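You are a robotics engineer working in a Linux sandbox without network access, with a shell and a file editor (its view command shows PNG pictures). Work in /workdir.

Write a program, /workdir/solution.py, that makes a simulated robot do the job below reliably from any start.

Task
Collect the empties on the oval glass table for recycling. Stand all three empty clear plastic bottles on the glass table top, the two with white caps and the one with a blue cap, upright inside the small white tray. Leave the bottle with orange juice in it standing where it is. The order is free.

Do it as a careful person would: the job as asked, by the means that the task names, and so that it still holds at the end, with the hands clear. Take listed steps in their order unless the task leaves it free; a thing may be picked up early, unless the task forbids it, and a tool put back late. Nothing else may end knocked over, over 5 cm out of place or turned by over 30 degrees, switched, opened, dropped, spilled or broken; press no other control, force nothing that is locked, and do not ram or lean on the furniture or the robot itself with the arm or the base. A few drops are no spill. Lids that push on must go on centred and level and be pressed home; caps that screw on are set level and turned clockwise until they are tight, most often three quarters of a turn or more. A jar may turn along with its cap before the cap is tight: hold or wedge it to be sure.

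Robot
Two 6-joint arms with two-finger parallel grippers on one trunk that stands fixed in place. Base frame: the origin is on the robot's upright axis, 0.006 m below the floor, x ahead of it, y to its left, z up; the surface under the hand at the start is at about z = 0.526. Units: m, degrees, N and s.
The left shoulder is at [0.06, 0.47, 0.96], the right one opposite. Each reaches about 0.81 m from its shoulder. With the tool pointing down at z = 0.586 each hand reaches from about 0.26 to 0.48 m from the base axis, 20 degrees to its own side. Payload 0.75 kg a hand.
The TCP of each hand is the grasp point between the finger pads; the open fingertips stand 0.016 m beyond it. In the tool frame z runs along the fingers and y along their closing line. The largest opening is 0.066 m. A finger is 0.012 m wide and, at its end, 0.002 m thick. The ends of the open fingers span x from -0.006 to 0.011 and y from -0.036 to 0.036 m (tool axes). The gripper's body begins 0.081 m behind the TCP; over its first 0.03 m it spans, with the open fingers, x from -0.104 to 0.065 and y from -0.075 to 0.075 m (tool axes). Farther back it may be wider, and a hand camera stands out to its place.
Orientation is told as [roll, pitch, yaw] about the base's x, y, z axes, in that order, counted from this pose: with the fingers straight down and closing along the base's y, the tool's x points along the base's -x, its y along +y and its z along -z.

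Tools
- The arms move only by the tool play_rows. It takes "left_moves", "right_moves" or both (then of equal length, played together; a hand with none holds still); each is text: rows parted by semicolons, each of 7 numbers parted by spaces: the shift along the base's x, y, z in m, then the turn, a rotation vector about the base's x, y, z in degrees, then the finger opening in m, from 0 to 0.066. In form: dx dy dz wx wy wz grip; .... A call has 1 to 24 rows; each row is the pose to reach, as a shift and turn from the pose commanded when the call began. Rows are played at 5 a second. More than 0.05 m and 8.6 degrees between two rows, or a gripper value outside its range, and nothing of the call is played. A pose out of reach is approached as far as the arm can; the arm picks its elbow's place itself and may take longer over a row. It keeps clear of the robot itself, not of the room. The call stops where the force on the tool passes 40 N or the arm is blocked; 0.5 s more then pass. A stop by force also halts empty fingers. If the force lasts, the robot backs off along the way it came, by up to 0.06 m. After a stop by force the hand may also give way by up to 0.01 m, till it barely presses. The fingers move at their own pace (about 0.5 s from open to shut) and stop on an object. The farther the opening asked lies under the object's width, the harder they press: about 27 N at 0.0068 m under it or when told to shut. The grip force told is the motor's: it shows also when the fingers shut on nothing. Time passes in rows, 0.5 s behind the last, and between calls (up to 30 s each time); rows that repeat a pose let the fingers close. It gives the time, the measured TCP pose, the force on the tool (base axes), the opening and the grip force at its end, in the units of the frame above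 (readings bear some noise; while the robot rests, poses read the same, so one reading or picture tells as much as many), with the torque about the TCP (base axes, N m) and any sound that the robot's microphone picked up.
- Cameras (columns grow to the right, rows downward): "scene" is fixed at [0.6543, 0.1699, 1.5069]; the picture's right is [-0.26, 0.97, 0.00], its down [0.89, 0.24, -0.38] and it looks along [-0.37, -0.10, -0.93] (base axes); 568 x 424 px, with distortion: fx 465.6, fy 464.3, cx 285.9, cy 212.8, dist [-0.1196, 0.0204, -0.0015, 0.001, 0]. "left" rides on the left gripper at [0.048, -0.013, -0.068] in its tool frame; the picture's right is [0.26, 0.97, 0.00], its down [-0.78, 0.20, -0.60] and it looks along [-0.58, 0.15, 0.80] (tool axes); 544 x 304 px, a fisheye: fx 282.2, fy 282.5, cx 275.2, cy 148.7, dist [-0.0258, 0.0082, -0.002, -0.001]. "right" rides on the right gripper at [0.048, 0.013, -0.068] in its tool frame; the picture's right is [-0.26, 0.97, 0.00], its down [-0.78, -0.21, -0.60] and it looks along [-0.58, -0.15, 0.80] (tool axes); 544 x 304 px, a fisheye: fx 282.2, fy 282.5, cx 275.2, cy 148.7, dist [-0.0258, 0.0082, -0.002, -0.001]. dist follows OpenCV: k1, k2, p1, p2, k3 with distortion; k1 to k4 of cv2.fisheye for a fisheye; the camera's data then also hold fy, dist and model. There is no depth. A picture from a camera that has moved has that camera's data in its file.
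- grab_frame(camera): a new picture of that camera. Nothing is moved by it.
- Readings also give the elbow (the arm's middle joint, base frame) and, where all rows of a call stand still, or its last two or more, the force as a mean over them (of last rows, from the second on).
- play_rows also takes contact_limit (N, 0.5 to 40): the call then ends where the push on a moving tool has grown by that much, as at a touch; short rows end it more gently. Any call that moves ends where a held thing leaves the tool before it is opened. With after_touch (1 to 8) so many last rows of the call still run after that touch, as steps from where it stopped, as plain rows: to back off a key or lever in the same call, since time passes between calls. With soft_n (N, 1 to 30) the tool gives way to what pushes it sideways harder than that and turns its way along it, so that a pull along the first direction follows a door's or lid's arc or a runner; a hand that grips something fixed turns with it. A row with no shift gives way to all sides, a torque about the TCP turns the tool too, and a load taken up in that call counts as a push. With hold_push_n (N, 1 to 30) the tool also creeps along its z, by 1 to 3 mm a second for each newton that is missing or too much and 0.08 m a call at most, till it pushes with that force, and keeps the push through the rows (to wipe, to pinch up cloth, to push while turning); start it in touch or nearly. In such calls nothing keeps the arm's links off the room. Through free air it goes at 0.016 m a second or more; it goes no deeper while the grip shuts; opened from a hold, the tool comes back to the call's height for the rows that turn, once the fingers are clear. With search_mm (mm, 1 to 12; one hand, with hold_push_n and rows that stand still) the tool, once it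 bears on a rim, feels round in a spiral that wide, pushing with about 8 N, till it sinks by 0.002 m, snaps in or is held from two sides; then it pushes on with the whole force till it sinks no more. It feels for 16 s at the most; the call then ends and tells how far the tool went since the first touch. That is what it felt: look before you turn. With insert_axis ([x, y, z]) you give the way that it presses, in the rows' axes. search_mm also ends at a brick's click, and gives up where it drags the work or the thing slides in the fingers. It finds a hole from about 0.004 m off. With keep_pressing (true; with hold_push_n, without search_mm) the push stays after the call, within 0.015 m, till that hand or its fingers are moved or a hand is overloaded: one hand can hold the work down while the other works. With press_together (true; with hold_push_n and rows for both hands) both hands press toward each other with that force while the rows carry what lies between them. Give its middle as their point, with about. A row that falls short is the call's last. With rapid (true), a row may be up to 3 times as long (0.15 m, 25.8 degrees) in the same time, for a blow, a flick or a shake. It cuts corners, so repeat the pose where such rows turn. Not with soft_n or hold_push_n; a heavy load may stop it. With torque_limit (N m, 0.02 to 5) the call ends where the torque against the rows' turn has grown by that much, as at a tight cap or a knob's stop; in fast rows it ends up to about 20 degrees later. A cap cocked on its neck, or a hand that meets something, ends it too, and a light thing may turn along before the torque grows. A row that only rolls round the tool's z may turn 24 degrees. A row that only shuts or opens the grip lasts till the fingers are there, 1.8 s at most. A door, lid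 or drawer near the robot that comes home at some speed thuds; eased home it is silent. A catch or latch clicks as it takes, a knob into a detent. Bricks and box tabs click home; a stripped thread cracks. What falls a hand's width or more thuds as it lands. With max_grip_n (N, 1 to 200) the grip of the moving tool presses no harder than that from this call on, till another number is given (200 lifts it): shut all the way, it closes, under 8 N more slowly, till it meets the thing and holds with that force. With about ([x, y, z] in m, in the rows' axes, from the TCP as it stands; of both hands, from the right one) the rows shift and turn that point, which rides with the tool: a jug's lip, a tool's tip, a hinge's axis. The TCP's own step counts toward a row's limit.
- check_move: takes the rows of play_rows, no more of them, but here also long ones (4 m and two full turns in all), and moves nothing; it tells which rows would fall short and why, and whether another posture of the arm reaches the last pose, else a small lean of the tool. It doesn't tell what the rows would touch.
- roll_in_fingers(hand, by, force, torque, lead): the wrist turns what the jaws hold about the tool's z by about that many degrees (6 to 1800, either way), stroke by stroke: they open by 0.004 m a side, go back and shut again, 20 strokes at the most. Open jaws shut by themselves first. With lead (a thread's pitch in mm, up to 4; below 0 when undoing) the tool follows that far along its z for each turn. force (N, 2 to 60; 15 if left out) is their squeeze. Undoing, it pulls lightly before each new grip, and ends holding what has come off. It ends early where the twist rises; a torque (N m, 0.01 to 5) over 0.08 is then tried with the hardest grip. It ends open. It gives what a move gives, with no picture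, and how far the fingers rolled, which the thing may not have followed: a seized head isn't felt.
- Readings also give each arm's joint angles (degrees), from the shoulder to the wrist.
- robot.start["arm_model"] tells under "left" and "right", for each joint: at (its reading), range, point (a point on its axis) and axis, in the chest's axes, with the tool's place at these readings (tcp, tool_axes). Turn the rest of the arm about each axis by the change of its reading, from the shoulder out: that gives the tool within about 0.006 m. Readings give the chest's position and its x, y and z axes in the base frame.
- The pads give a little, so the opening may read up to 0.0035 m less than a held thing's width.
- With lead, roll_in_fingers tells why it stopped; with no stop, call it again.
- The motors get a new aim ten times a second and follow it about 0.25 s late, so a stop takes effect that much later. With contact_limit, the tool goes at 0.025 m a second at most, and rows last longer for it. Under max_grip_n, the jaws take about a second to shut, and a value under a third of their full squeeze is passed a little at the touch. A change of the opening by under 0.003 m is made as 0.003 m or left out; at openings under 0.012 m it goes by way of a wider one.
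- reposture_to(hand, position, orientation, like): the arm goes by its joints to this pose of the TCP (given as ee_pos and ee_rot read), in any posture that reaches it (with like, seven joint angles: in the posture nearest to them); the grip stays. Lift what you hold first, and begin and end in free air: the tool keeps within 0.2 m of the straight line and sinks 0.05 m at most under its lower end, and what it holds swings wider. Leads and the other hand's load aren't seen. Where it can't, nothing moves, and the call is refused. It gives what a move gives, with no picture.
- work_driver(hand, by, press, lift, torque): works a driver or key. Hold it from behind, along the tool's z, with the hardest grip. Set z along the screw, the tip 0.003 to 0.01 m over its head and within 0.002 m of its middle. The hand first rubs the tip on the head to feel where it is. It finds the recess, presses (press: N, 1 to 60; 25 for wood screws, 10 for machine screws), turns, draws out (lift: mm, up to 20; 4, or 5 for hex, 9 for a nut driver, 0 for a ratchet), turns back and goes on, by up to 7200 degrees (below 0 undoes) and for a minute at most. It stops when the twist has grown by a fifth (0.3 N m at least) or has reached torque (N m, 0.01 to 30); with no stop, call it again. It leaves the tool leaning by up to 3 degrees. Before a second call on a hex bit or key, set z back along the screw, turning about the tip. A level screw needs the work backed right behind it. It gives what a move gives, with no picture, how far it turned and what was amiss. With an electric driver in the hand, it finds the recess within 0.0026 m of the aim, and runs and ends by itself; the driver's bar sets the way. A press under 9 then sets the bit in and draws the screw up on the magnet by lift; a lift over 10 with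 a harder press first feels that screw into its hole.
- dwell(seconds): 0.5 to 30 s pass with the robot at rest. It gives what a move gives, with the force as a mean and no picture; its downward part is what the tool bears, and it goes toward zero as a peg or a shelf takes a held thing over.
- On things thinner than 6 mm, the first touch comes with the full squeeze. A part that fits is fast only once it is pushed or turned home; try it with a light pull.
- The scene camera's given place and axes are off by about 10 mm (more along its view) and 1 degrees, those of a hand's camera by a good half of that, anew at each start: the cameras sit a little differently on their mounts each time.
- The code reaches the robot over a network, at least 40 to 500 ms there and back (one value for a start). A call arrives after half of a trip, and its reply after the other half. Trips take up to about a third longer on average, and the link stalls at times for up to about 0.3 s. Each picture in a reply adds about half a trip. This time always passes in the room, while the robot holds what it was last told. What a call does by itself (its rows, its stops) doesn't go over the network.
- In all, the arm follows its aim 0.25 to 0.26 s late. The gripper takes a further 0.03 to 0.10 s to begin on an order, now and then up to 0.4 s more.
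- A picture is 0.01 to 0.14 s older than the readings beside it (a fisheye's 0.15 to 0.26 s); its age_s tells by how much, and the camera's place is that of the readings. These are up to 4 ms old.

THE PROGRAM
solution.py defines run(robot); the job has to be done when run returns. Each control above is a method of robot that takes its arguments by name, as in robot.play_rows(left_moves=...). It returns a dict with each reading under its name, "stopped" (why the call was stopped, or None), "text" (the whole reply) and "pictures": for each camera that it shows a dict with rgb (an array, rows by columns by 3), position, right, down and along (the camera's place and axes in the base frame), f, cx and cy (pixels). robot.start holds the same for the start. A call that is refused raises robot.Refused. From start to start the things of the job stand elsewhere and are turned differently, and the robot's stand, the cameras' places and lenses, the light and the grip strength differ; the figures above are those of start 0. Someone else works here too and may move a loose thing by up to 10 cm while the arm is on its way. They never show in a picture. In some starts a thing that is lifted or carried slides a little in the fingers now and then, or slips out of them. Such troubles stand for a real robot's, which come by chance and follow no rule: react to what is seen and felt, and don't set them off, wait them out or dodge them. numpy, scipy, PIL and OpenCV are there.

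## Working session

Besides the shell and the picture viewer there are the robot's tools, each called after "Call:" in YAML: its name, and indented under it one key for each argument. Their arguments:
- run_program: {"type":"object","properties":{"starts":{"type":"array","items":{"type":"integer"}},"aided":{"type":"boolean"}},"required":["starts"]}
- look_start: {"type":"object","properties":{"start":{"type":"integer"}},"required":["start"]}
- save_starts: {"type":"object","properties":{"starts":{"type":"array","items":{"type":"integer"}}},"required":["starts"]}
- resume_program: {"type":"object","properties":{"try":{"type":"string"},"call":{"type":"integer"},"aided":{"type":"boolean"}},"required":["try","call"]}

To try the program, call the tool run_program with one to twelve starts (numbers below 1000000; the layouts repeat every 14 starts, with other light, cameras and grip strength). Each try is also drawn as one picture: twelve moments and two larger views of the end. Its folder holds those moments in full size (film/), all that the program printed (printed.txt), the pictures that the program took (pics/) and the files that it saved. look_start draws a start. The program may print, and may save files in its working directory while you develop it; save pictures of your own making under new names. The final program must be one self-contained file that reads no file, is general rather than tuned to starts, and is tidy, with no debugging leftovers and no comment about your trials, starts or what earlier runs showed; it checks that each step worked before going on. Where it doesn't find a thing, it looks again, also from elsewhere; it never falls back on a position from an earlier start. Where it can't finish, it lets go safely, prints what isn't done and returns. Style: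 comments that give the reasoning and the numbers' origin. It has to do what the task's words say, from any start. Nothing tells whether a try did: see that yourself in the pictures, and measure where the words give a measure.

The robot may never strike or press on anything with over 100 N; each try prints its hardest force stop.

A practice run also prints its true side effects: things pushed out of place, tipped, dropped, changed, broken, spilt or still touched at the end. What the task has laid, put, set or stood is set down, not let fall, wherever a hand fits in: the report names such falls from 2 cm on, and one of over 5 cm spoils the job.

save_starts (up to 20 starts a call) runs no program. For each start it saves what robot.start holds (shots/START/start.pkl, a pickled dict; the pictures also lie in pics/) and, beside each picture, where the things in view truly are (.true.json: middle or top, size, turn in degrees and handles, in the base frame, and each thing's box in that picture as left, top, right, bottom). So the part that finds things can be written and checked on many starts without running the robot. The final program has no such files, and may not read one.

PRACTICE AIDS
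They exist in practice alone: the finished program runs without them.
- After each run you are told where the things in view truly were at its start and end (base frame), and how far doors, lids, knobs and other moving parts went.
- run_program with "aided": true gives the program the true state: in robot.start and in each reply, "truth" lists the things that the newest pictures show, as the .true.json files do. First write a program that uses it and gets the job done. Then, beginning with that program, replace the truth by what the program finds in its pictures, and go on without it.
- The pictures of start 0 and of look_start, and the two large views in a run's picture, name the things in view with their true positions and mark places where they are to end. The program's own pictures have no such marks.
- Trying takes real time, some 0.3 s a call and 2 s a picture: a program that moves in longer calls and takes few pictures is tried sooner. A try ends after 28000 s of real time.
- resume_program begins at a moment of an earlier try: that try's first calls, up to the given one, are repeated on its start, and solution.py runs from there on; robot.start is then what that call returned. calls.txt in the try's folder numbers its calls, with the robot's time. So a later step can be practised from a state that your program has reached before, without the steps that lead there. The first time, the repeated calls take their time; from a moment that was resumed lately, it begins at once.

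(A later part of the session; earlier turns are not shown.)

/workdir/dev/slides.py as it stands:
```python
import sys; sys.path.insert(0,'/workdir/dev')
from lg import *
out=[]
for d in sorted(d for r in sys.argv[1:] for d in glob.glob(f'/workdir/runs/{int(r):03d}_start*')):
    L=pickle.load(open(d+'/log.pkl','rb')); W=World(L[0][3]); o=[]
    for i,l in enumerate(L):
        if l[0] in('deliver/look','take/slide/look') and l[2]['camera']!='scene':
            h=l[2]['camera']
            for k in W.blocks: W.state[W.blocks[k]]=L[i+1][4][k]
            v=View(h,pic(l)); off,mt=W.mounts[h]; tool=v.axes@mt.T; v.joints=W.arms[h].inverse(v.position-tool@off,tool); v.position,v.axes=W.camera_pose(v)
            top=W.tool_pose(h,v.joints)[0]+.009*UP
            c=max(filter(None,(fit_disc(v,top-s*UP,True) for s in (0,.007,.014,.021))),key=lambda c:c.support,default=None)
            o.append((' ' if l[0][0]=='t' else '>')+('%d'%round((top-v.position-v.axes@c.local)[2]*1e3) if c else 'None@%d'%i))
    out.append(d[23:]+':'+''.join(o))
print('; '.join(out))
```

Call:
run_program:
  starts: [318211,420013,1072,73340,456797,88871]
  aided: true

```text
start 318211: the program ran to its end; ended at 241 s after 145 calls; force stops 0; side effects: none; picture: runs/018_start318211/film.png
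truly, at the start (base frame, m): empty water bottle middle [0.352, 0.153, 0.628], turned 178.0 degrees; white tray middle [0.307, -0.046, 0.562], turned -2.0 degrees; empty water bottle middle [0.473, -0.075, 0.628], turned 166.0 degrees; empty water bottle middle [0.348, -0.218, 0.628], turned 88.0 degrees; bottle cap middle [0.352, 0.153, 0.731], turned 178.0 degrees; bottle cap middle [0.481, -0.227, 0.731], turned -32.0 degrees; bottle cap middle [0.348, -0.218, 0.731], turned 88.0 degrees; bottle cap middle [0.473, -0.075, 0.731], turned 166.0 degrees; juice bottle middle [0.481, -0.227, 0.628], turned -32.0 degrees; used glass middle [0.274, 0.291, 0.572], turned -2.0 degrees
truly, at the end (base frame, m): empty water bottle middle [0.359, -0.005, 0.633], turned 169.0 degrees; white tray middle [0.307, -0.046, 0.562], turned -2.0 degrees; empty water bottle middle [0.357, -0.091, 0.633], turned 175.0 degrees; empty water bottle middle [0.256, 0.002, 0.633], turned 84.0 degrees
All three empties stand in the tray.

start 420013: the program ran to its end; ended at 209 s after 127 calls; force stops 0; side effects: none; picture: runs/018_start420013/film.png
truly, at the start (base frame, m): empty water bottle middle [0.357, -0.179, 0.619], turned -48.0 degrees; white tray middle [0.537, -0.052, 0.552], turned 0.0 degrees; empty water bottle middle [0.309, 0.005, 0.619], turned 18.0 degrees; empty water bottle middle [0.408, 0.22, 0.619], turned -71.0 degrees; bottle cap middle [0.357, -0.179, 0.722], turned -48.0 degrees; bottle cap middle [0.408, 0.22, 0.722], turned -71.0 degrees; bottle cap middle [0.298, 0.16, 0.722], turned 156.0 degrees; bottle cap middle [0.309, 0.005, 0.722], turned 18.0 degrees; used glass middle [0.566, -0.247, 0.562], turned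 -174.0 degrees; juice bottle middle [0.298, 0.16, 0.619], turned 156.0 degrees
truly, at the end (base frame, m): empty water bottle middle [0.482, -0.099, 0.624], turned -52.0 degrees; white tray middle [0.537, -0.052, 0.552], turned 0.0 degrees; empty water bottle middle [0.589, -0.091, 0.624], turned 21.0 degrees; empty water bottle middle [0.487, -0.005, 0.624], turned -24.0 degrees
All three empties stand in the tray.

start 1072: the program ran to its end; ended at 232 s after 138 calls; force stops 0; side effects: none; picture: runs/018_start1072/film.png
truly, at the start (base frame, m): empty water bottle middle [0.289, -0.254, 0.624], turned 50.0 degrees; white tray middle [0.518, -0.104, 0.557], turned -4.0 degrees; empty water bottle middle [0.315, -0.039, 0.624], turned 86.0 degrees; empty water bottle middle [0.373, 0.058, 0.624], turned -177.0 degrees; bottle cap middle [0.284, 0.075, 0.727], turned 156.0 degrees; bottle cap middle [0.315, -0.039, 0.727], turned 86.0 degrees; bottle cap middle [0.373, 0.058, 0.727], turned -177.0 degrees; bottle cap middle [0.289, -0.254, 0.727], turned 50.0 degrees; juice bottle middle [0.284, 0.075, 0.624], turned 156.0 degrees; used glass middle [0.553, -0.344, 0.567], turned -174.0 degrees
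truly, at the end (base frame, m): empty water bottle middle [0.465, -0.146, 0.629], turned 45.0 degrees; white tray middle [0.518, -0.104, 0.557], turned -4.0 degrees; empty water bottle middle [0.475, -0.051, 0.629], turned 72.0 degrees; empty water bottle middle [0.562, -0.142, 0.629], turned 157.0 degrees
All three empties stand in the tray.

start 73340: the program ran to its end; ended at 191 s after 132 calls; force stops 0; side effects: none; picture: runs/018_start73340/film.png
truly, at the start (base frame, m): empty water bottle middle [0.289, -0.254, 0.624], turned 50.0 degrees; white tray middle [0.518, -0.104, 0.557], turned -4.0 degrees; empty water bottle middle [0.315, -0.039, 0.624], turned 86.0 degrees; empty water bottle middle [0.373, 0.058, 0.624], turned -177.0 degrees; bottle cap middle [0.289, -0.254, 0.727], turned 50.0 degrees; bottle cap middle [0.284, 0.075, 0.727], turned 156.0 degrees; bottle cap middle [0.373, 0.058, 0.727], turned -177.0 degrees; bottle cap middle [0.315, -0.039, 0.727], turned 86.0 degrees; juice bottle middle [0.284, 0.075, 0.624], turned 156.0 degrees; used glass middle [0.553, -0.344, 0.567], turned -174.0 degrees
truly, at the end (base frame, m): empty water bottle middle [0.467, -0.143, 0.629], turned 45.0 degrees; white tray middle [0.518, -0.104, 0.557], turned -4.0 degrees; empty water bottle middle [0.469, -0.06, 0.629], turned 72.0 degrees; empty water bottle middle [0.567, -0.15, 0.629], turned 156.0 degrees
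All three empties stand in the tray.

start 456797: the program ran to its end; ended at 191 s after 125 calls; force stops 0; side effects: none; picture: runs/018_start456797/film.png
truly, at the start (base frame, m): empty water bottle middle [0.352, 0.153, 0.628], turned 178.0 degrees; white tray middle [0.307, -0.046, 0.562], turned -2.0 degrees; empty water bottle middle [0.473, -0.075, 0.628], turned 166.0 degrees; empty water bottle middle [0.348, -0.218, 0.628], turned 88.0 degrees; bottle cap middle [0.481, -0.227, 0.731], turned -32.0 degrees; bottle cap middle [0.352, 0.153, 0.731], turned 178.0 degrees; bottle cap middle [0.348, -0.218, 0.731], turned 88.0 degrees; bottle cap middle [0.473, -0.075, 0.731], turned 166.0 degrees; juice bottle middle [0.481, -0.227, 0.628], turned -32.0 degrees; used glass middle [0.274, 0.291, 0.572], turned -2.0 degrees
truly, at the end (base frame, m): empty water bottle middle [0.357, 0.002, 0.633], turned 168.0 degrees; white tray middle [0.307, -0.046, 0.562], turned -2.0 degrees; empty water bottle middle [0.357, -0.087, 0.633], turned 176.0 degrees; empty water bottle middle [0.256, 0.0, 0.633], turned 84.0 degrees
All three empties stand in the tray.

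start 88871: the program ran to its end; ended at 211 s after 130 calls; force stops 0; side effects: none; picture: runs/018_start88871/film.png
truly, at the start (base frame, m): empty water bottle middle [0.357, -0.179, 0.619], turned -48.0 degrees; white tray middle [0.537, -0.052, 0.552], turned 0.0 degrees; empty water bottle middle [0.309, 0.005, 0.619], turned 18.0 degrees; empty water bottle middle [0.408, 0.22, 0.619], turned -71.0 degrees; bottle cap middle [0.408, 0.22, 0.722], turned -71.0 degrees; bottle cap middle [0.357, -0.179, 0.722], turned -48.0 degrees; bottle cap middle [0.298, 0.16, 0.722], turned 156.0 degrees; bottle cap middle [0.309, 0.005, 0.722], turned 18.0 degrees; juice bottle middle [0.298, 0.16, 0.619], turned 156.0 degrees; used glass middle [0.566, -0.247, 0.562], turned -174.0 degrees
truly, at the end (base frame, m): empty water bottle middle [0.486, -0.1, 0.624], turned -51.0 degrees; white tray middle [0.537, -0.052, 0.552], turned 0.0 degrees; empty water bottle middle [0.587, -0.096, 0.624], turned 21.0 degrees; empty water bottle middle [0.482, -0.008, 0.624], turned -38.0 degrees
All three empties stand in the tray.
```

```bash
cd /workdir; cat dev/mk.sh; wc -l dev/p*.py; python3 dev/rep.py 18; python3 dev/dist.py 18; python3 dev/slides.py 18
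```

```text
#!/bin/sh
# mk.sh [final|FILE]  (FILE = extra dev file appended, e.g. hooks)
cd /workdir; if [ "$1" = final ]; then cat dev/p[1-8].py > solution.py; else cat dev/p[1-9].py ${1:+dev/$1.py} > solution.py; fi; python3 -m py_compile solution.py
  149 dev/p1.py
  309 dev/p2.py
  260 dev/p3.py
  299 dev/p4.py
  235 dev/p5.py
   24 dev/p9.py
 1276 total
1072: | r5 w31.0 t0 > dz4 F9 t0 [47. 49.] | r15 w31.2 t0 > dz4 F10 t0 [51. 41.] | r0 w30.5 t0 > dz2 F12 t1 [50. 45.]
73340: | r15 w31.3 t0 > dz4 F11 t0 [53. 42.] | r0 w31.1 t0 > dz3 F11 t0 [48. 43.] | r6 w31.1 t0 > dz4 F9 t1 [51. 42.]
88871: | r25 w31.3 t0 > dz5 F10 t1 [50. 44.] | r5 w31.5 t0 > dz4 F11 t1 [50. 47.] | l20 w31.5 t1 > dz5 F10 t2 [52. 44.]
318211: | r0 w31.1 t0 > dz4 F11 t1 [51. 46.] | r5 w31.1 t1 > dz3 F10 t0 [52. 43.] | l0 w30.1 t0 > dz1 F10 t0 [51. 42.]
420013: | r25 w30.8 t0 > dz4 F10 t1 [52. 40.] | r6 w30.4 t0 > dz3 F9 t1 [54. 47.] | l25 w30.8 t0 > dz3 F10 t1 [50. 46.]
456797: | r1 w31.0 t0 > dz4 F10 t1 [51. 44.] | r5 w30.1 t1 > dz2 F10 t2 [50. 42.] | l0 w31.3 t0 > dz5 F10 t1 [49. 49.]
1072: 2>3 4>4 2>2; 318211: 5>5 3>2 1>1; 420013: 3>3 3>3 3>3; 456797: 4>4 1>1 6>6; 73340: 5>4 3>4 3>3; 88871: 5>5 5>4 5>5
```

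```bash
cd /workdir; cat dev/p1.py dev/p2.py
```

```text
"""Stand the three empty bottles upright in the white tray; leave the juice.

The clear bottles are found by their caps and the tray by its rim. Every
picture feeds one Kalman filter, which holds the places of the things together
with the errors of the cameras' mounts and of the arms' joint readings. Each
empty is taken by its cap, which is stiff, carried upright, lowered until the
tray bears it, and checked again after the fingers have opened.

Units are metres and radians; positions are in the base frame.
"""
import itertools
from collections import namedtuple

import cv2
import numpy as np
from scipy.ndimage import gaussian_filter1d, maximum_filter
from scipy.sparse.csgraph import dijkstra
from scipy.spatial.transform import Rotation
from scipy.stats import chi2

DEG = np.pi / 180
UP = np.array([0.0, 0.0, 1.0])
HANDS = ("left", "right")
GATE = 0.9999   # a sighting less likely than this is of something else, or of a moved thing

# Measured sizes of the things.
BOTTLE_RADIUS = 0.031
BOTTLE_HEIGHT = 0.216   # foot to the top of the cap
CAP_RADIUS = 0.016      # of the cap's flat top
TRAY_HALF = 0.107       # at the rim's outer edge; the sides differ by 1 cm
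TRAY_HEIGHT = 0.080
TRAY_WALL = 0.009
TRAY_FLOOR = 0.005
TABLE_Z = 0.522         # first guess only, the robot's stand varies by 1 cm

# The robot, from its data sheet.
OPEN = 0.066
WRIST = 0.200           # from the wrist to the TCP
FINGERS_DOWN = np.diag([-1.0, 1.0, -1.0])
FINGERTIP = np.array([-0.0014, 0.033, 0.016])   # an open finger's far corner, tool axes
REAL_JOINTS = [0, 1, 3, 4, 5, 6]    # the third of the seven is a dummy

# How the job is done.
GRIP_HEIGHT = 0.211     # TCP over the bottle's foot: the cap's side spans 0.202 to 0.216
GRIP_FORCE = 25         # N, ample for an empty bottle and harmless to its cap
CARRY_HEIGHT = GRIP_HEIGHT + 0.125  # the foot clears the tray and a 0.10 m drinking glass
TRAVEL_Z = 0.89         # an empty hand clears bottles and trunk
TRAY_VIEW, FAR_VIEW, NEAR_VIEW = 0.42, 0.23, 0.14   # distances of a hand's camera
# All that the arms can reach at table height lies in this rectangle.
AREA_LOW, AREA_HIGH = np.array([0.08, -0.95]), np.array([0.90, 0.95])


class Setback(Exception):
    """A step didn't work out. The job makes things safe and looks again."""


def unit(v):
    return v / np.maximum(np.linalg.norm(v, axis=-1, keepdims=True), 1e-12)


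def turn(vector):
    return Rotation.from_rotvec(vector).as_matrix()


def turn_between(first, second):
    """Rotation vector that takes the axes `first` to the axes `second`."""
    return Rotation.from_matrix(second @ first.T).as_rotvec()


def heading(angle):
    return np.array([np.cos(angle), np.sin(angle), 0.0])


def apart(a, b):
    """Distance as seen from above."""
    return np.linalg.norm(np.asarray(a)[..., :2] - np.asarray(b)[..., :2], axis=-1)


def at_height(point, z):
    return np.array([point[0], point[1], z])


def along_line(start, end):
    """Points at most 2 cm apart, up to and including `end`."""
    return np.linspace(start, end, int(np.linalg.norm(end - start) / 0.02) + 2)[1:]


def tool_axes(yaw, lean):
    """Tool with a level closing line and fingers that lean towards `yaw`."""
    angles = np.stack(np.broadcast_arrays(yaw, -lean), axis=-1)
    turns = Rotation.from_euler("ZY", angles.reshape(-1, 2)).as_matrix()
    return turns.reshape(angles.shape[:-1] + (3, 3)) @ FINGERS_DOWN


def tool_yaw(axes):
    return np.arctan2(-axes[0, 1], axes[1, 1])


def read_pose(reply, hand):
    angles = Rotation.from_euler("xyz", reply[hand + "_ee_rot"], degrees=True)
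    return np.array(reply[hand + "_ee_pos"]), angles.as_matrix() @ FINGERS_DOWN


class Arm:
    """Kinematics of one arm, from the model that the robot gives."""

    def __init__(self, start, hand):
        model, chest = start["arm_model"][hand], np.array(start["chest position"])
        self.home = np.radians(model["at"])[REAL_JOINTS]
        self.limits = np.radians(model["range"])[REAL_JOINTS]
        self.points = np.array(model["point"])[REAL_JOINTS] + chest
        self.axes = unit(np.array(model["axis"])[REAL_JOINTS])
        self.tcp = np.array(model["tcp"]) + chest
        self.tool = Rotation.from_matrix(np.transpose(model["tool_axes"])).as_matrix()
        self.shoulder = self.points[1]

    def forward(self, joints):
        """The TCP's position, the tool's axes and the Jacobian."""
        rotation, shift, points, axes = np.eye(3), np.zeros(3), [], []
        steps = turn(self.axes * (joints - self.home)[:, None])
        for point, axis, step in zip(self.points, self.axes, steps):
            points.append(rotation @ point + shift)
            axes.append(rotation @ axis)
            shift = shift + rotation @ (point - step @ point)
            rotation = rotation @ step
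        tcp = rotation @ self.tcp + shift
        jacobian = np.hstack([np.cross(axes, tcp - np.array(points)), axes]).T
        return tcp, rotation @ self.tool, jacobian

    def rough(self, bearing, twist):
        """A half-stretched posture towards `bearing`, the fingers down and turned by `twist`."""
        sign = np.sign(self.axes[0, 2])     # the arms mirror each other
        return np.array([sign * bearing, 0.4, 1.3, 0.0, 1.2, -sign * twist])

    def inverse(self, position, axes):
        """Joint angles for a pose, with the elbow up and the wrist not flipped."""
        bearing = np.arctan2(*(position - WRIST * axes[:, 2] - self.shoulder)[1::-1])
        twist = (tool_yaw(axes) - bearing + np.pi) % (2 * np.pi) - np.pi
        joints = self.rough(bearing, twist)
        for _ in range(30):
            now, now_axes, jacobian = self.forward(joints)
            error = np.r_[position - now, turn_between(now_axes, axes)]
            if np.abs(error).max() < 2e-5:
                break
            step = np.linalg.solve(jacobian.T @ jacobian + 1e-6 * np.eye(6), jacobian.T @ error)
            joints = joints + step * min(1.0, 0.4 / np.abs(step).max())
        if np.abs(error).max() > 2e-3:
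            raise Setback("a pose is out of reach")
        return joints


class View:
    """A picture that can be sampled at points in space."""

    def __init__(self, camera, picture):
        self.camera = camera
        self.focal = np.array([picture["f"], picture["fy"]])
        self.centre = np.array([picture["cx"], picture["cy"]])
        self.dist = np.asarray(picture["dist"], float)
        self.fisheye = picture["model"] == "fisheye"
        axes = np.column_stack([picture["right"], picture["down"], picture["along"]])
        self.told = np.array(picture["position"], float), Rotation.from_matrix(axes).as_matrix()
        self.position, self.axes = self.told
        self.joints = None      # of the arm that bears the camera
        # Differences of logarithms don't depend on exposure or colour cast;
        # the offset keeps the grain of dark parts from looking like edges.
        self.rgb = cv2.GaussianBlur(np.asarray(picture["rgb"], np.float32), (0, 0), 0.6) + 15
        self.log = np.log(self.rgb)
        self.light = self.log.mean(axis=2)
        self.white = np.percentile(self.light, 98)
        self.redness = self.log[..., 0] - self.log[..., 2]
        # Carpet, table and tray are grey and fill most of any picture, while
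        # the furniture round them is warm, so the lower third shows the cast.
        self.redness -= np.percentile(self.redness[self.light > np.median(self.light) - 0.2], 33)

    def pixels(self, points):
        x, y, z = np.moveaxis((points - self.position) @ self.axes, -1, 0)
        k = self.dist
        if self.fisheye:
            r = np.hypot(x, y) + 1e-12
            angle = np.minimum(np.arctan2(r, z), 1.5)
            gain = angle * np.polyval([*k[::-1], 1], angle ** 2) / r
            u, v = x * gain, y * gain
        else:
            x, y = x / np.maximum(z, 0.01), y / np.maximum(z, 0.01)
            r2 = x * x + y * y
            gain = np.polyval([k[4], k[1], k[0], 1], r2)
            u = x * gain + 2 * k[2] * x * y + k[3] * (r2 + 2 * x * x)
            v = y * gain + 2 * k[3] * x * y + k[2] * (r2 + 2 * y * y)
        return np.clip(np.stack([u, v], -1) * self.focal + self.centre, -1e3, 1e4)

    def shows(self, points, margin=1):
        uv = self.pixels(points)
        size = np.array(self.light.shape[::-1])
        return ((uv >= margin) & (uv <= size - 1 - margin)).all(axis=-1)

    def sample(self, image, points):
        uv = self.pixels(points).astype(np.float32)
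        values = cv2.remap(image, uv.reshape(-1, uv.shape[-2], 2), None,
                           cv2.INTER_LINEAR, borderMode=cv2.BORDER_REPLICATE)
        return values.reshape(uv.shape[:-1] + image.shape[2:])

    def local(self, points):
        """Points in the camera's own axes, which no error of its pose affects."""
        return (points - self.position) @ self.axes

    def level_grid(self, z, step):
        """A grid over the part of the working area that is in view at height z."""
        def grid(low, high, step):
            x, y = np.meshgrid(np.arange(low[0], high[0], step), np.arange(low[1], high[1], step))
            return np.dstack([x, y, np.full_like(x, z)])

        def usable(points):
            # Flatter than 65 degrees from above, a level shape is too squashed.
            return self.shows(points) & (apart(points, self.position) < 2.15 * (self.position[2] - z))

        coarse = grid(AREA_LOW, AREA_HIGH, 0.01)
        inside = coarse[usable(coarse)]
        if len(inside) < 10:
            return None, None
        points = grid(inside.min(axis=0) - 0.03, inside.max(axis=0) + 0.03, step)
        return points, usable(points)


class Cap:
    """A cap's top as one picture shows it."""

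    def __init__(self, view, centre, support):
        self.local = view.local(centre)
        self.support = support      # share of the outline that was found
        self.redness = view.sample(view.redness, centre[None])[0]
        self.blue = self.redness < -0.35    # blue caps give about -0.9, white ones 0, the cream one 0.27
        self.orange = orange_under(view, centre)
        # Seen flatter than this, glare from the window may bleach a cap or feign one.
        self.steep = unit(view.position - centre)[2] > np.cos(50 * DEG)
        # Enough to believe in a new bottle; hues between blue and white are labels.
        self.sure = self.steep and support > 0.75 and not -0.55 < self.redness < -0.15


def disc_candidates(view, z):
    """Places where a bright or blue disc of about a cap's size shows at height z."""
    step = 0.0016
    points, usable = view.level_grid(z, step)
    if points is None:
        return []
    top = cv2.GaussianBlur(view.sample(view.log, points), (0, 0), 0.8)
    # The camera's height over the caps may be off by a fifth, and so the size.
    scales = np.array([0.8, 0.9, 1.0, 1.1, 1.22])
    dx, dy = np.meshgrid(*[np.arange(-15.0, 16.0)] * 2)
    radius = np.maximum(np.hypot(dx, dy), 1)
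    found = []
    for channel in (top.mean(axis=2), top[..., 2] - top[..., 0]):
        gy, gx = np.gradient(channel)
        weight = (usable / (np.hypot(gx, gy) + 0.02)).astype(np.float32)
        scores = []
        for scale in scales:
            ring = np.exp(-0.5 * ((radius - scale * CAP_RADIUS / step) / 0.7) ** 2)
            ring /= -ring.sum() * radius
            scores.append(cv2.filter2D(gx * weight, -1, ring * dx) + cv2.filter2D(gy * weight, -1, ring * dy))
        best, which = np.max(scores, axis=0), np.argmax(scores, axis=0)
        for i, j in np.argwhere((best == maximum_filter(best, 11)) & (best > 0.33)):
            found.append((best[i, j], view.position + (points[i, j] - view.position) / scales[which[i, j]]))
    return [centre for _, centre in sorted(found, key=lambda f: -f[0])[:16]]


def fit_disc(view, centre, known=False):
    """Fit the outline of a cap's top, starting near `centre`.

    Its apparent width gives its distance. Returns a Cap, or None if it is none.
    """
    angles, spoke = np.arange(48) * np.pi / 24, np.arange(48)
    radii = np.linspace(0.0, 1.6, 65)   # in cap radii
    terms = np.column_stack([np.ones(48), np.cos(angles), np.sin(angles),
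                             np.cos(2 * angles), np.sin(2 * angles)])
    oval = np.zeros(2)
    # Close up, a known cap may lie in the hand's shadow or before the white tray.
    close = known and np.linalg.norm(centre - view.position) < 0.16
    for window in (0.3, 0.2, 0.15, 0.12):
        sight = centre - view.position
        pixel = np.linalg.norm(sight) / view.focal[0] / CAP_RADIUS
        blur = int(3 + 1.5 * pixel / radii[1])
        across = unit(np.cross(UP, sight + 1e-6))
        along = np.cross(UP, across)
        directions = np.outer(terms[:, 1], across) + np.outer(terms[:, 2], along)
        points = centre + CAP_RADIUS * radii[:, None] * directions[:, None]
        rgb = view.sample(view.rgb, points)
        colours = np.log(rgb)
        slope = np.linalg.norm(gaussian_filter1d(rgb, 1.2, axis=1, order=1), axis=2)
        # The top ends at the first edge; later ones belong to the cap's side.
        colour = np.median(colours[:, 4:22], axis=(0, 1))
        strayed = np.maximum.accumulate(np.linalg.norm(colours - colour, axis=2), axis=1)
        first = 1 / (1 + (strayed[:, np.maximum(np.arange(65) - blur, 0)] / 0.2) ** 2)
        expected = 1 + terms[:, 3:] @ oval
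        near = np.exp(-0.5 * ((radii - expected[:, None]) / window) ** 2)
        pick = (slope * (slope == maximum_filter(slope, (1, 3))) * first * near).argmax(axis=1)
        step = colours[spoke, np.maximum(pick - blur, 0)] - colours[spoke, np.minimum(pick + blur, 64)]
        usable = view.shows(points[spoke, pick], 2) & (np.abs(step).max(axis=1) > (0.025 if close else 0.06))
        if usable.sum() < 24:
            return None
        tolerance = 0.04 + 0.35 * pixel
        miss = radii[pick] - expected
        for scale in (6, 3, 1.5, 1):
            weight = usable / (1 + (miss / (scale * tolerance)) ** 2) ** 2
            matrix = terms.T @ (terms * weight[:, None]) + np.diag([1e-3, 1e-3, 1e-3, 1, 1])
            shape = np.linalg.solve(matrix, terms.T @ (weight * (radii[pick] - 1)))
            miss = radii[pick] - 1 - terms @ shape
        oval = shape[3:]
        # The width across the line of sight doesn't depend on the cap's tilt.
        # From afar, the blur adds the cap's bevel to it.
        width = 1 + shape[0] + shape[3] - min(0.35 * pixel, 0.024)
        if not 0.6 < width < 1.5:
            return None
        centre = view.position + (sight + CAP_RADIUS * (shape[1] * across + shape[2] * along)) / width
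    support = np.mean(usable & (np.abs(miss) < tolerance))
    red, green, blue = np.median(step, axis=0)
    # A side that is as bright as the top draws the outline out towards the camera.
    side = 0.25 * abs(sight @ along / sight[2])
    drawn_out = np.clip(-oval[0] - 0.03, 0, min(side, 0.15))
    circular = support > (0.58 if close else 0.68) and np.hypot(oval[0] + drawn_out, oval[1]) < 0.1
    plain = colours[:, 4:22].mean(axis=2).std() < 0.026
    bright = colour.max() > view.white - 0.25 and max(red + green + blue, 3 * (blue - red)) > 0.2
    # Caps are white, cream or sky blue: neither yellow nor violet.
    redness = view.sample(view.redness, centre[None])[0]
    hued = -0.35 < redness < 0.45 or colour[1] - colour[0] > 0.35 * (colour[2] - colour[0]) > 0
    if circular and hued and (close or (plain and bright)):
        return Cap(view, centre - 2 * drawn_out * CAP_RADIUS * along, support)
    return None


def orange_under(view, top):
    """Redness of the body under a cap: about 0.5 for the juice, 0 for an empty."""
    around = np.array([heading(a) for a in np.arange(16) * np.pi / 8])
    # Juice and label reach from near the foot to about two thirds of the height.
    depths = np.linspace(0.08, 0.19, 10)
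    points = top - depths[:, None, None] * UP + 0.85 * BOTTLE_RADIUS * around
    sight = points - view.position
    on_top = view.position + sight * ((top[2] - 0.004 - view.position[2]) / sight[..., 2:])
    seen = view.shows(points) & (apart(on_top, top) > CAP_RADIUS + 0.004)
    return np.percentile(view.sample(view.redness, points)[seen], 75) if seen.sum() > 20 else None


def find_caps(view, z, expected=()):
    """The tops of standing caps at about height z; `expected` are extra places to try."""
    fits = [fit_disc(view, centre, known=True) for centre in expected]
    fits += [fit_disc(view, centre) for centre in disc_candidates(view, z)]
    caps = []
    for cap in sorted(filter(None, fits), key=lambda cap: -cap.support):
        distance = np.linalg.norm(cap.local)
        height = (view.position + view.axes @ cap.local)[2]
        fresh = all(np.linalg.norm(unit(cap.local) - unit(c.local)) * distance > CAP_RADIUS for c in caps)
        if fresh and abs(height - z) < 0.025 + 0.1 * distance:
            caps.append(cap)
    return caps


# A side of the tray's rim: the way it faces, two sight lines (camera axes) to
# its outer edge, and how much of it showed, 35 at best.
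Side = namedtuple("Side", "facing rays weight")


def find_tray(view, z):
    """Rough centre and heading of the likeliest square rim at height z, or None."""
    step = 0.003
    points, usable = view.level_grid(z, step)
    if points is None:
        return None
    middle = points.mean(axis=(0, 1))
    half = int(np.hypot(*usable.shape) / 2) + 30
    top = np.dstack([view.sample(view.light, points), usable.astype(np.float32)])
    side, length = int(round(TRAY_HALF / step)), int(1.7 * TRAY_HALF / step) | 1
    best = (0.0, None, None)
    # The tray is nearly square, so a quarter turn covers all its headings.
    for yaw in np.arange(0, 90, 5) * DEG:
        spin = turn(UP * yaw)[:2, :2]
        origin = (np.array(usable.shape[::-1]) - 1) / 2 - spin @ [half, half]
        turned = cv2.warpAffine(top, np.column_stack([spin, origin]), (2 * half + 1,) * 2,
                                flags=cv2.INTER_LINEAR | cv2.WARP_INVERSE_MAP)
        light, seen = turned[..., 0], cv2.erode(turned[..., 1], np.ones((5, 5))) > 0.99
        total = 0
        for axis, sign in itertools.product((0, 1), (-1, 1)):
            outside, inside = np.roll(light, -2 * sign, axis), np.roll(light, 2 * sign, axis)
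            band = seen * rim_likeness(light, outside, inside, view.white)
            # 6 mm of play either way allow for the camera's unknown tilt.
            band = cv2.dilate(band, np.ones((5, 1) if axis == 0 else (1, 5)))
            band = cv2.blur(band, (length, 3) if axis == 0 else (3, length))
            total = total + np.roll(band, -(side - 1) * sign, axis)
        i, j = np.unravel_index(total.argmax(), total.shape)
        if total[i, j] > best[0]:
            best = (total[i, j], middle + np.r_[spin @ [j - half, i - half], 0] * step, yaw)
    return best[1:] if best[0] > 1.0 else None


def rim_likeness(on, outside, inside, white):
    """0 to 1: the rim is white, brighter than what lies outside it and
    mostly a little brighter than the inner wall."""
    return (np.clip((on - white + 0.75) / 0.35, 0, 1) * np.clip((on - outside - 0.03) / 0.2, 0, 1)
            * (0.4 + 0.6 * np.clip((on - inside) / 0.08, -0.3, 1)))


def rim_sides(view, centre, yaw):
    """The sides of the rim that show within 18 mm of where they are looked for."""
    return list(filter(None, (rim_side(view, centre, yaw + k * np.pi / 2) for k in range(4))))


def rim_side(view, centre, angle):
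    """The straight stretch of rim that faces `angle` from `centre`, or None."""
    out, along = heading(angle), heading(angle + np.pi / 2)
    stations = np.linspace(-0.085, 0.085, 35)
    offsets = np.arange(-0.030, 0.0251, 0.0005)
    points = centre + stations[:, None, None] * along + (TRAY_HALF + offsets[:, None]) * out
    light = view.sample(view.light, points)
    fall = -gaussian_filter1d(np.exp(light), 1.2, axis=1, order=1)
    # Samples are 0.5 mm apart: the rim's middle lies 7 inside its outer edge.
    on, outside, inside = (np.roll(light, shift, axis=1) for shift in (7, -6, 20))
    likeness = rim_likeness(on, outside, inside, view.white) * (fall == maximum_filter(fall, (1, 15)))
    likeness *= view.shows(points, 4) & (np.abs(offsets) < 0.02)
    rows, columns = np.nonzero(likeness > 0.15)
    s, d, weight = stations[rows], offsets[columns], likeness[rows, columns]
    slopes, shifts = np.meshgrid(np.linspace(-0.14, 0.14, 29), np.arange(-0.018, 0.018, 0.0007))
    miss = np.abs(d - slopes.reshape(-1, 1) * s - shifts.reshape(-1, 1))
    close = miss[(np.maximum(1 - miss / 0.002, 0) @ weight).argmax()] < 0.0013
    if close.sum() < 8:
        return None
    # Where the outer wall is in view, a plain edge may be the wall's foot:
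    # only a narrow bright band is sure to be the rim.
    eye = view.position - centre
    if (eye @ out - TRAY_HALF) * TRAY_HEIGHT / (eye[2] + TRAY_HEIGHT) > 0.002 and weight[close].mean() < 0.7:
        return None
    slope, shift = np.polyfit(s[close], d[close], 1)
    ends = s[close].mean() + s[close].std() * np.array([-1.0, 1.0])
    edge = centre + np.outer(ends, along) + np.outer(TRAY_HALF + shift + slope * ends, out)
    return Side(angle - slope, unit(view.local(edge)), weight[close].sum())


def find_fingertip(view, side):
    """Sight line to the end of an open finger, or None if it is lost in the dark.

    The view must be placed in tool axes; `side` is the sign of the finger's y.
    """
    mirror = np.array([1, side, 1])
    tip = FINGERTIP * mirror
    # Measured on the finger: where its visible edges begin, their way and length.
    edges = [(FINGERTIP, [-0.34, 0.09, -1.0], 0.024), (FINGERTIP, [1.0, 0.0, 0.0], 0.0085),
             ([0.0084, 0.035, 0.016], [0.21, 0.42, -1.0], 0.024)]
    inside = np.array([0.0035, 0.034, 0.008]) * mirror
    # Try shifts across the line of sight, up to five times the mount's usual error.
    sight = unit(tip - view.position)
    across, steps = unit(np.cross(sight, UP)), np.linspace(-0.016, 0.016, 81)
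    shifts = (steps[:, None, None] * across + steps[:, None] * np.cross(sight, across)).reshape(-1, 1, 3)
    score = 0
    for corner, way, length in edges:
        points = (corner + np.outer(np.linspace(0.0015, length, 10), way)) * mirror
        out = unit(np.cross(way * mirror, points[0] - view.position))
        out *= 0.0005 * np.sign(out @ (points[0] - inside))
        contrast = view.sample(view.light, points + shifts + out) - view.sample(view.light, points + shifts - out)
        score += np.log(np.tanh(np.maximum(contrast, 0.01) / 0.5)).mean(axis=1) / len(edges)
    # A geometric mean needs the whole outline: a finger's dark slot gets 0.33 at most.
    return unit(view.local(tip + shifts[score.argmax(), 0])) if np.exp(score.max()) > 0.39 else None
```

```bash
cd /workdir; cat dev/p3.py
```

```text
class Bottle:
    """A standing bottle. Its place is held in the World, under this object."""

    def __init__(self, blue):
        self.blue = blue
        self.floor = 0.0    # height over the table of what it stands on
        self.sightings = []
        self.seen = 0       # number of the last picture that showed it

    @property
    def kind(self):
        if self.blue:
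            return "blue"
        colours = [(cap.orange, cap.redness) for cap in self.sightings if cap.steep and cap.orange is not None]
        if not colours:
            return "unknown"
        # Either an orange body or a cream cap tells the juice.
        return "juice" if (np.median(colours, axis=0) > (0.22, 0.17)).any() else "white"


class World:
    """Kalman filter over the places of the things and the errors of the robot.

    The tool lies up to 6 degrees from where it is read, which would put the
    foot of a carried bottle 2 cm off and set it down askew. The tray's rim is a
    level rectangle of known size and the caps are of one height, so pictures of
    them reveal such errors, here taken as offsets of the joints.
    """

    def __init__(self, start):
        self.arms = {hand: Arm(start, hand) for hand in HANDS}
        self.state, self.covariance, self.blocks = np.zeros(0), np.zeros((0, 0)), {}
        self.bottles, self.pictures = [], 0
        self.vacant = []                # places where a close look found no bottle
        self.rim_seen = np.zeros(2)     # last picture that showed either pair of sides
        self.reset("table", [TABLE_Z], [0.008])
        # Spreads from the data sheet; a camera's are shifts and turns in its own axes.
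        self.reset("scene", 0, [0.007, 0.007, 0.016] + [0.8 * DEG] * 3)
        self.reset("shake", 0, [0] * 6)
        self.mounts, self.tip_sightings = {}, {}
        for hand in HANDS:
            self.reset(hand, 0, [0.004, 0.004, 0.006] + [0.45 * DEG] * 3)
            self.reset((hand, "joints"), 0, np.array([1.2, 0.4, 0.4, 3.0, 1.8, 3.5]) * DEG)
            self.reset((hand, "base"), 0, [0.004] * 3)
            (tcp, axes), view = read_pose(start, hand), View(hand, start["pictures"][hand])
            self.mounts[hand] = (view.position - tcp) @ axes, axes.T @ view.axes

    def __getitem__(self, name):
        return self.state[self.blocks[name]]

    def reset(self, name, value, spread):
        """Add a block to the state, or forget what was known of it."""
        if name not in self.blocks:
            self.blocks[name] = slice(len(self.state), len(self.state) + len(spread))
            self.state = np.pad(self.state, (0, len(spread)))
            self.covariance = np.pad(self.covariance, (0, len(spread)))
        block = self.blocks[name]
        self.state[block] = value
        self.covariance[block] = self.covariance[:, block] = 0
        self.covariance[block, block] = np.diag(np.square(spread))

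    @property
    def table(self):
        return self["table"][0]

    def top(self, bottle):
        return at_height(self[bottle], self.table + bottle.floor + BOTTLE_HEIGHT)

    def grip(self, bottle):
        return self.top(bottle) - (BOTTLE_HEIGHT - GRIP_HEIGHT) * UP

    def put(self, bottle, place, spread):
        """Note that a bottle stands at about this place."""
        self.reset(bottle, place[:2], [spread] * 2)
        bottle.floor = TRAY_FLOOR if self.in_tray(place) else 0.0
        self.bottles = [bottle] + [b for b in self.bottles if b is not bottle]

    def put_tray(self, centre, yaw):
        """Note that the tray is at about this place; what stood in it has gone along."""
        riders = [(b, self.top(b) - self.rim()[0]) for b in self.bottles if self.in_tray(self.top(b))]
        # The last entry is how much farther out than TRAY_HALF the first pair of sides lies.
        self.reset("tray", [*centre[:2], yaw, 0], [0.1, 0.1, 20 * DEG, 0.0025])
        for bottle, offset in riders:
            self.put(bottle, centre + offset, 0.02)

    def forget(self, bottle):
        self.bottles = [b for b in self.bottles if b is not bottle]

    def rim(self):
        """Centre and heading of the tray's rim, or None if it hasn't been seen."""
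        if "tray" in self.blocks:
            return at_height(self["tray"], self.table + TRAY_HEIGHT), self["tray"][2]
        return None

    def in_tray(self, point):
        if not self.rim():
            return False
        centre, yaw = self.rim()
        return np.abs((point - centre) @ turn(UP * yaw))[:2].max() < TRAY_HALF - TRAY_WALL

    def tool_pose(self, hand, joints):
        """Where the tool truly is when the joints read so."""
        tcp, axes, _ = self.arms[hand].forward(joints + self[hand, "joints"])
        return tcp + self[hand, "base"], axes

    def joints_for(self, hand, position, axes):
        """What the joints must read for the tool to be truly there."""
        return self.arms[hand].inverse(position - self[hand, "base"], axes) - self[hand, "joints"]

    def camera_pose(self, view):
        position, axes = view.told
        if view.camera in HANDS:
            tcp, tool = self.tool_pose(view.camera, view.joints)
            position, axes = (tool @ part for part in self.mounts[view.camera])
            position = position + tcp
        error = self[view.camera] + self["shake"]
        return position + axes @ error[:3], axes @ turn(error[3:])

    def observe(self, camera, picture, fingers_open, held):
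        """Take in a picture. Returns its view, placed where the camera truly was.

        `held` lists points along a bottle that is in a hand: its round foot looks like a cap.
        """
        view = View(camera, picture)
        self.pictures += 1
        # What the offsets don't explain, and the arm's creep while the picture aged.
        self.reset("shake", 0, [0.0006] * 3 + [(0.15 if camera in HANDS else 0.02) * DEG] * 3)
        if camera in HANDS:
            offset, mount = self.mounts[camera]
            tool = view.axes @ mount.T
            view.joints = self.arms[camera].inverse(view.position - tool @ offset, tool)
            if fingers_open:
                self.observe_fingers(view)
        view.position, view.axes = self.camera_pose(view)

        expected = [top for top in map(self.top, self.bottles) if view.shows(top)]
        caps = [cap for cap in find_caps(view, self.table + BOTTLE_HEIGHT, expected)
                if all(np.linalg.norm(np.cross(unit(cap.local), view.local(place))) > 0.04 for place in held)]
        matches = self.match_or_move_tray(view, caps)
        for cap in caps:
            top = view.position + view.axes @ cap.local
            taken = any(isinstance(seen, Cap) and np.linalg.norm(seen.local - cap.local) < 0.05 for seen, _ in matches)
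            refuted = camera not in HANDS and any(apart(top, place) < 0.02 for place in self.vacant)
            if cap.sure and not taken and not refuted:
                matches.append((cap, Bottle(cap.blue)))
                self.put(matches[-1][1], top, 0.2)
        self.update(lambda: np.concatenate([[]] + self.misses(view, matches)))
        view.position, view.axes = self.camera_pose(view)

        for seen, thing in matches:
            if isinstance(seen, Side):
                self.rim_seen[thing % 2] = self.pictures
            else:
                thing.seen = self.pictures
                thing.sightings.append(seen)
                # Two bottles can't overlap, so an older entry there has been moved.
                self.bottles = [thing] + [b for b in self.bottles if apart(self[b], self[thing]) > 0.05]
        return view

    def match_or_move_tray(self, view, caps):
        """Match the caps and the tray's rim, noting first if the tray has been moved."""
        matches = self.match(view, caps, rim_sides(view, *self.rim()) if self.rim() else [])
        explained = sum(seen.weight for seen, _ in matches if isinstance(seen, Side))
        tray = find_tray(view, self.table + TRAY_HEIGHT)
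        sides = rim_sides(view, *tray) if tray else []
        corner = any(abs(np.sin(a.facing - b.facing)) > 0.7 for a, b in itertools.combinations(sides, 2))
        # A new place takes a clear corner, and half a side more than the old one explains.
        if not corner or sum(side.weight for side in sides) <= max(42, explained + 17):
            return matches
        # If a bottle on the table is off in the same way, it is the camera that is off.
        matches = self.match(view, caps, sides) if self.rim() else []
        bottles = [thing for seen, thing in matches if isinstance(seen, Cap)]
        if len(matches) - len(bottles) == len(sides) and not all(self.in_tray(self.top(b)) for b in bottles):
            return matches
        self.put_tray(*tray)
        return self.match(view, caps, sides)

    def observe_fingers(self, view):
        """The open fingertips show how the camera sits on the hand."""
        view.position, view.axes = position, axes = self.mounts[view.camera]
        for side in (-1, 1):
            # Sightings share most of their error, so more than two would mislead.
            count = self.tip_sightings.get((view.camera, side), 0)
            ray = find_fingertip(view, side) if count < 2 else None

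            def miss():
                error = self[view.camera]
                local = ((FINGERTIP * [1, side, 1] - position) @ axes - error[:3]) @ turn(error[3:])
                return (unit(local) - ray)[:2] * view.focal / 2.0

            if ray is not None and self.surprise(*self.linearise(miss)) < chi2.ppf(GATE, 2):
                self.update(miss)
                self.tip_sightings[view.camera, side] = count + 1

    def misses(self, view, pairs):
        """For each (sighting, thing): how far they differ, in standard deviations."""
        position, axes = self.camera_pose(view)
        misses = []
        for seen, thing in pairs:
            if isinstance(seen, Side):
                (centre, yaw), rays = self.rim(), seen.rays @ axes.T
                distance = (centre[2] - position[2]) / rays[:, 2]
                out = (position + rays * distance[:, None] - centre) @ heading(yaw + thing * np.pi / 2)
                spread = (0.0005 + 0.5 * distance / view.focal[0]) * np.sqrt(35 / seen.weight)
                misses.append((out - TRAY_HALF - self["tray"][3] * (-1) ** thing) / spread)
            else:
                local, distance = (self.top(thing) - position) @ axes, np.linalg.norm(seen.local)
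                spread = 0.0005 + 0.5 * distance / view.focal[0]
                misses.append(np.r_[(unit(local) - unit(seen.local))[:2] * distance / spread,
                                    np.log(np.linalg.norm(local) / distance) * CAP_RADIUS / (0.6 * spread)])
        return misses

    def match(self, view, caps, sides):
        """The largest set of (sighting, known thing) that one camera pose explains."""
        pairs = [(cap, bottle) for cap in caps for bottle in self.bottles
                 if (cap.blue == bottle.blue or not cap.steep or np.linalg.norm(cap.local) < 0.1)
                 and apart(view.position + view.axes @ cap.local, self[bottle]) < 0.12]
        pairs += [(side, int(round((side.facing - self["tray"][2]) / (np.pi / 2))) % 4) for side in sides]
        if not pairs:
            return []
        owner = np.concatenate([[i] * len(miss) for i, miss in enumerate(self.misses(view, pairs))])
        miss, jacobian = self.linearise(lambda: np.concatenate(self.misses(view, pairs)))

        def grow(seed):
            chosen, total, options = [], 0.0, [seed]
            while options:
                rows = [np.isin(owner, chosen + [i]) for i in options]
                new, i = min((self.surprise(miss[r], jacobian[r]), i) for r, i in zip(rows, options))
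                if new - total > chi2.ppf(GATE, np.sum(owner == i)):
                    break
                chosen, total = chosen + [i], new
                options = [i for i, (seen, thing) in enumerate(pairs)
                           if all(seen is not pairs[j][0] and thing != pairs[j][1] for j in chosen)]
            return len(chosen), -total, chosen

        return [pairs[i] for i in max(map(grow, range(len(pairs))))[2]]

    def linearise(self, miss):
        state, columns, value = self.state, [], miss()
        for step in 1e-6 * np.eye(len(state)):
            self.state = state + step
            columns.append((miss() - value) / 1e-6)
        self.state = state
        return value, np.transpose(columns)

    def surprise(self, miss, jacobian):
        return miss @ np.linalg.solve(jacobian @ self.covariance @ jacobian.T + np.eye(len(miss)), miss)

    def update(self, miss):
        """Iterated Kalman update, which drives the function `miss` towards zero."""
        before = self.state
        for _ in range(2):
            value, jacobian = self.linearise(miss)
            linked = self.covariance @ jacobian.T
            gain = linked @ np.linalg.inv(jacobian @ linked + np.eye(len(value)))
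            self.state = before - gain @ (value + jacobian @ (before - self.state))
        keep = np.eye(len(before)) - gain @ jacobian
        self.covariance = keep @ self.covariance @ keep.T + gain @ gain.T
```

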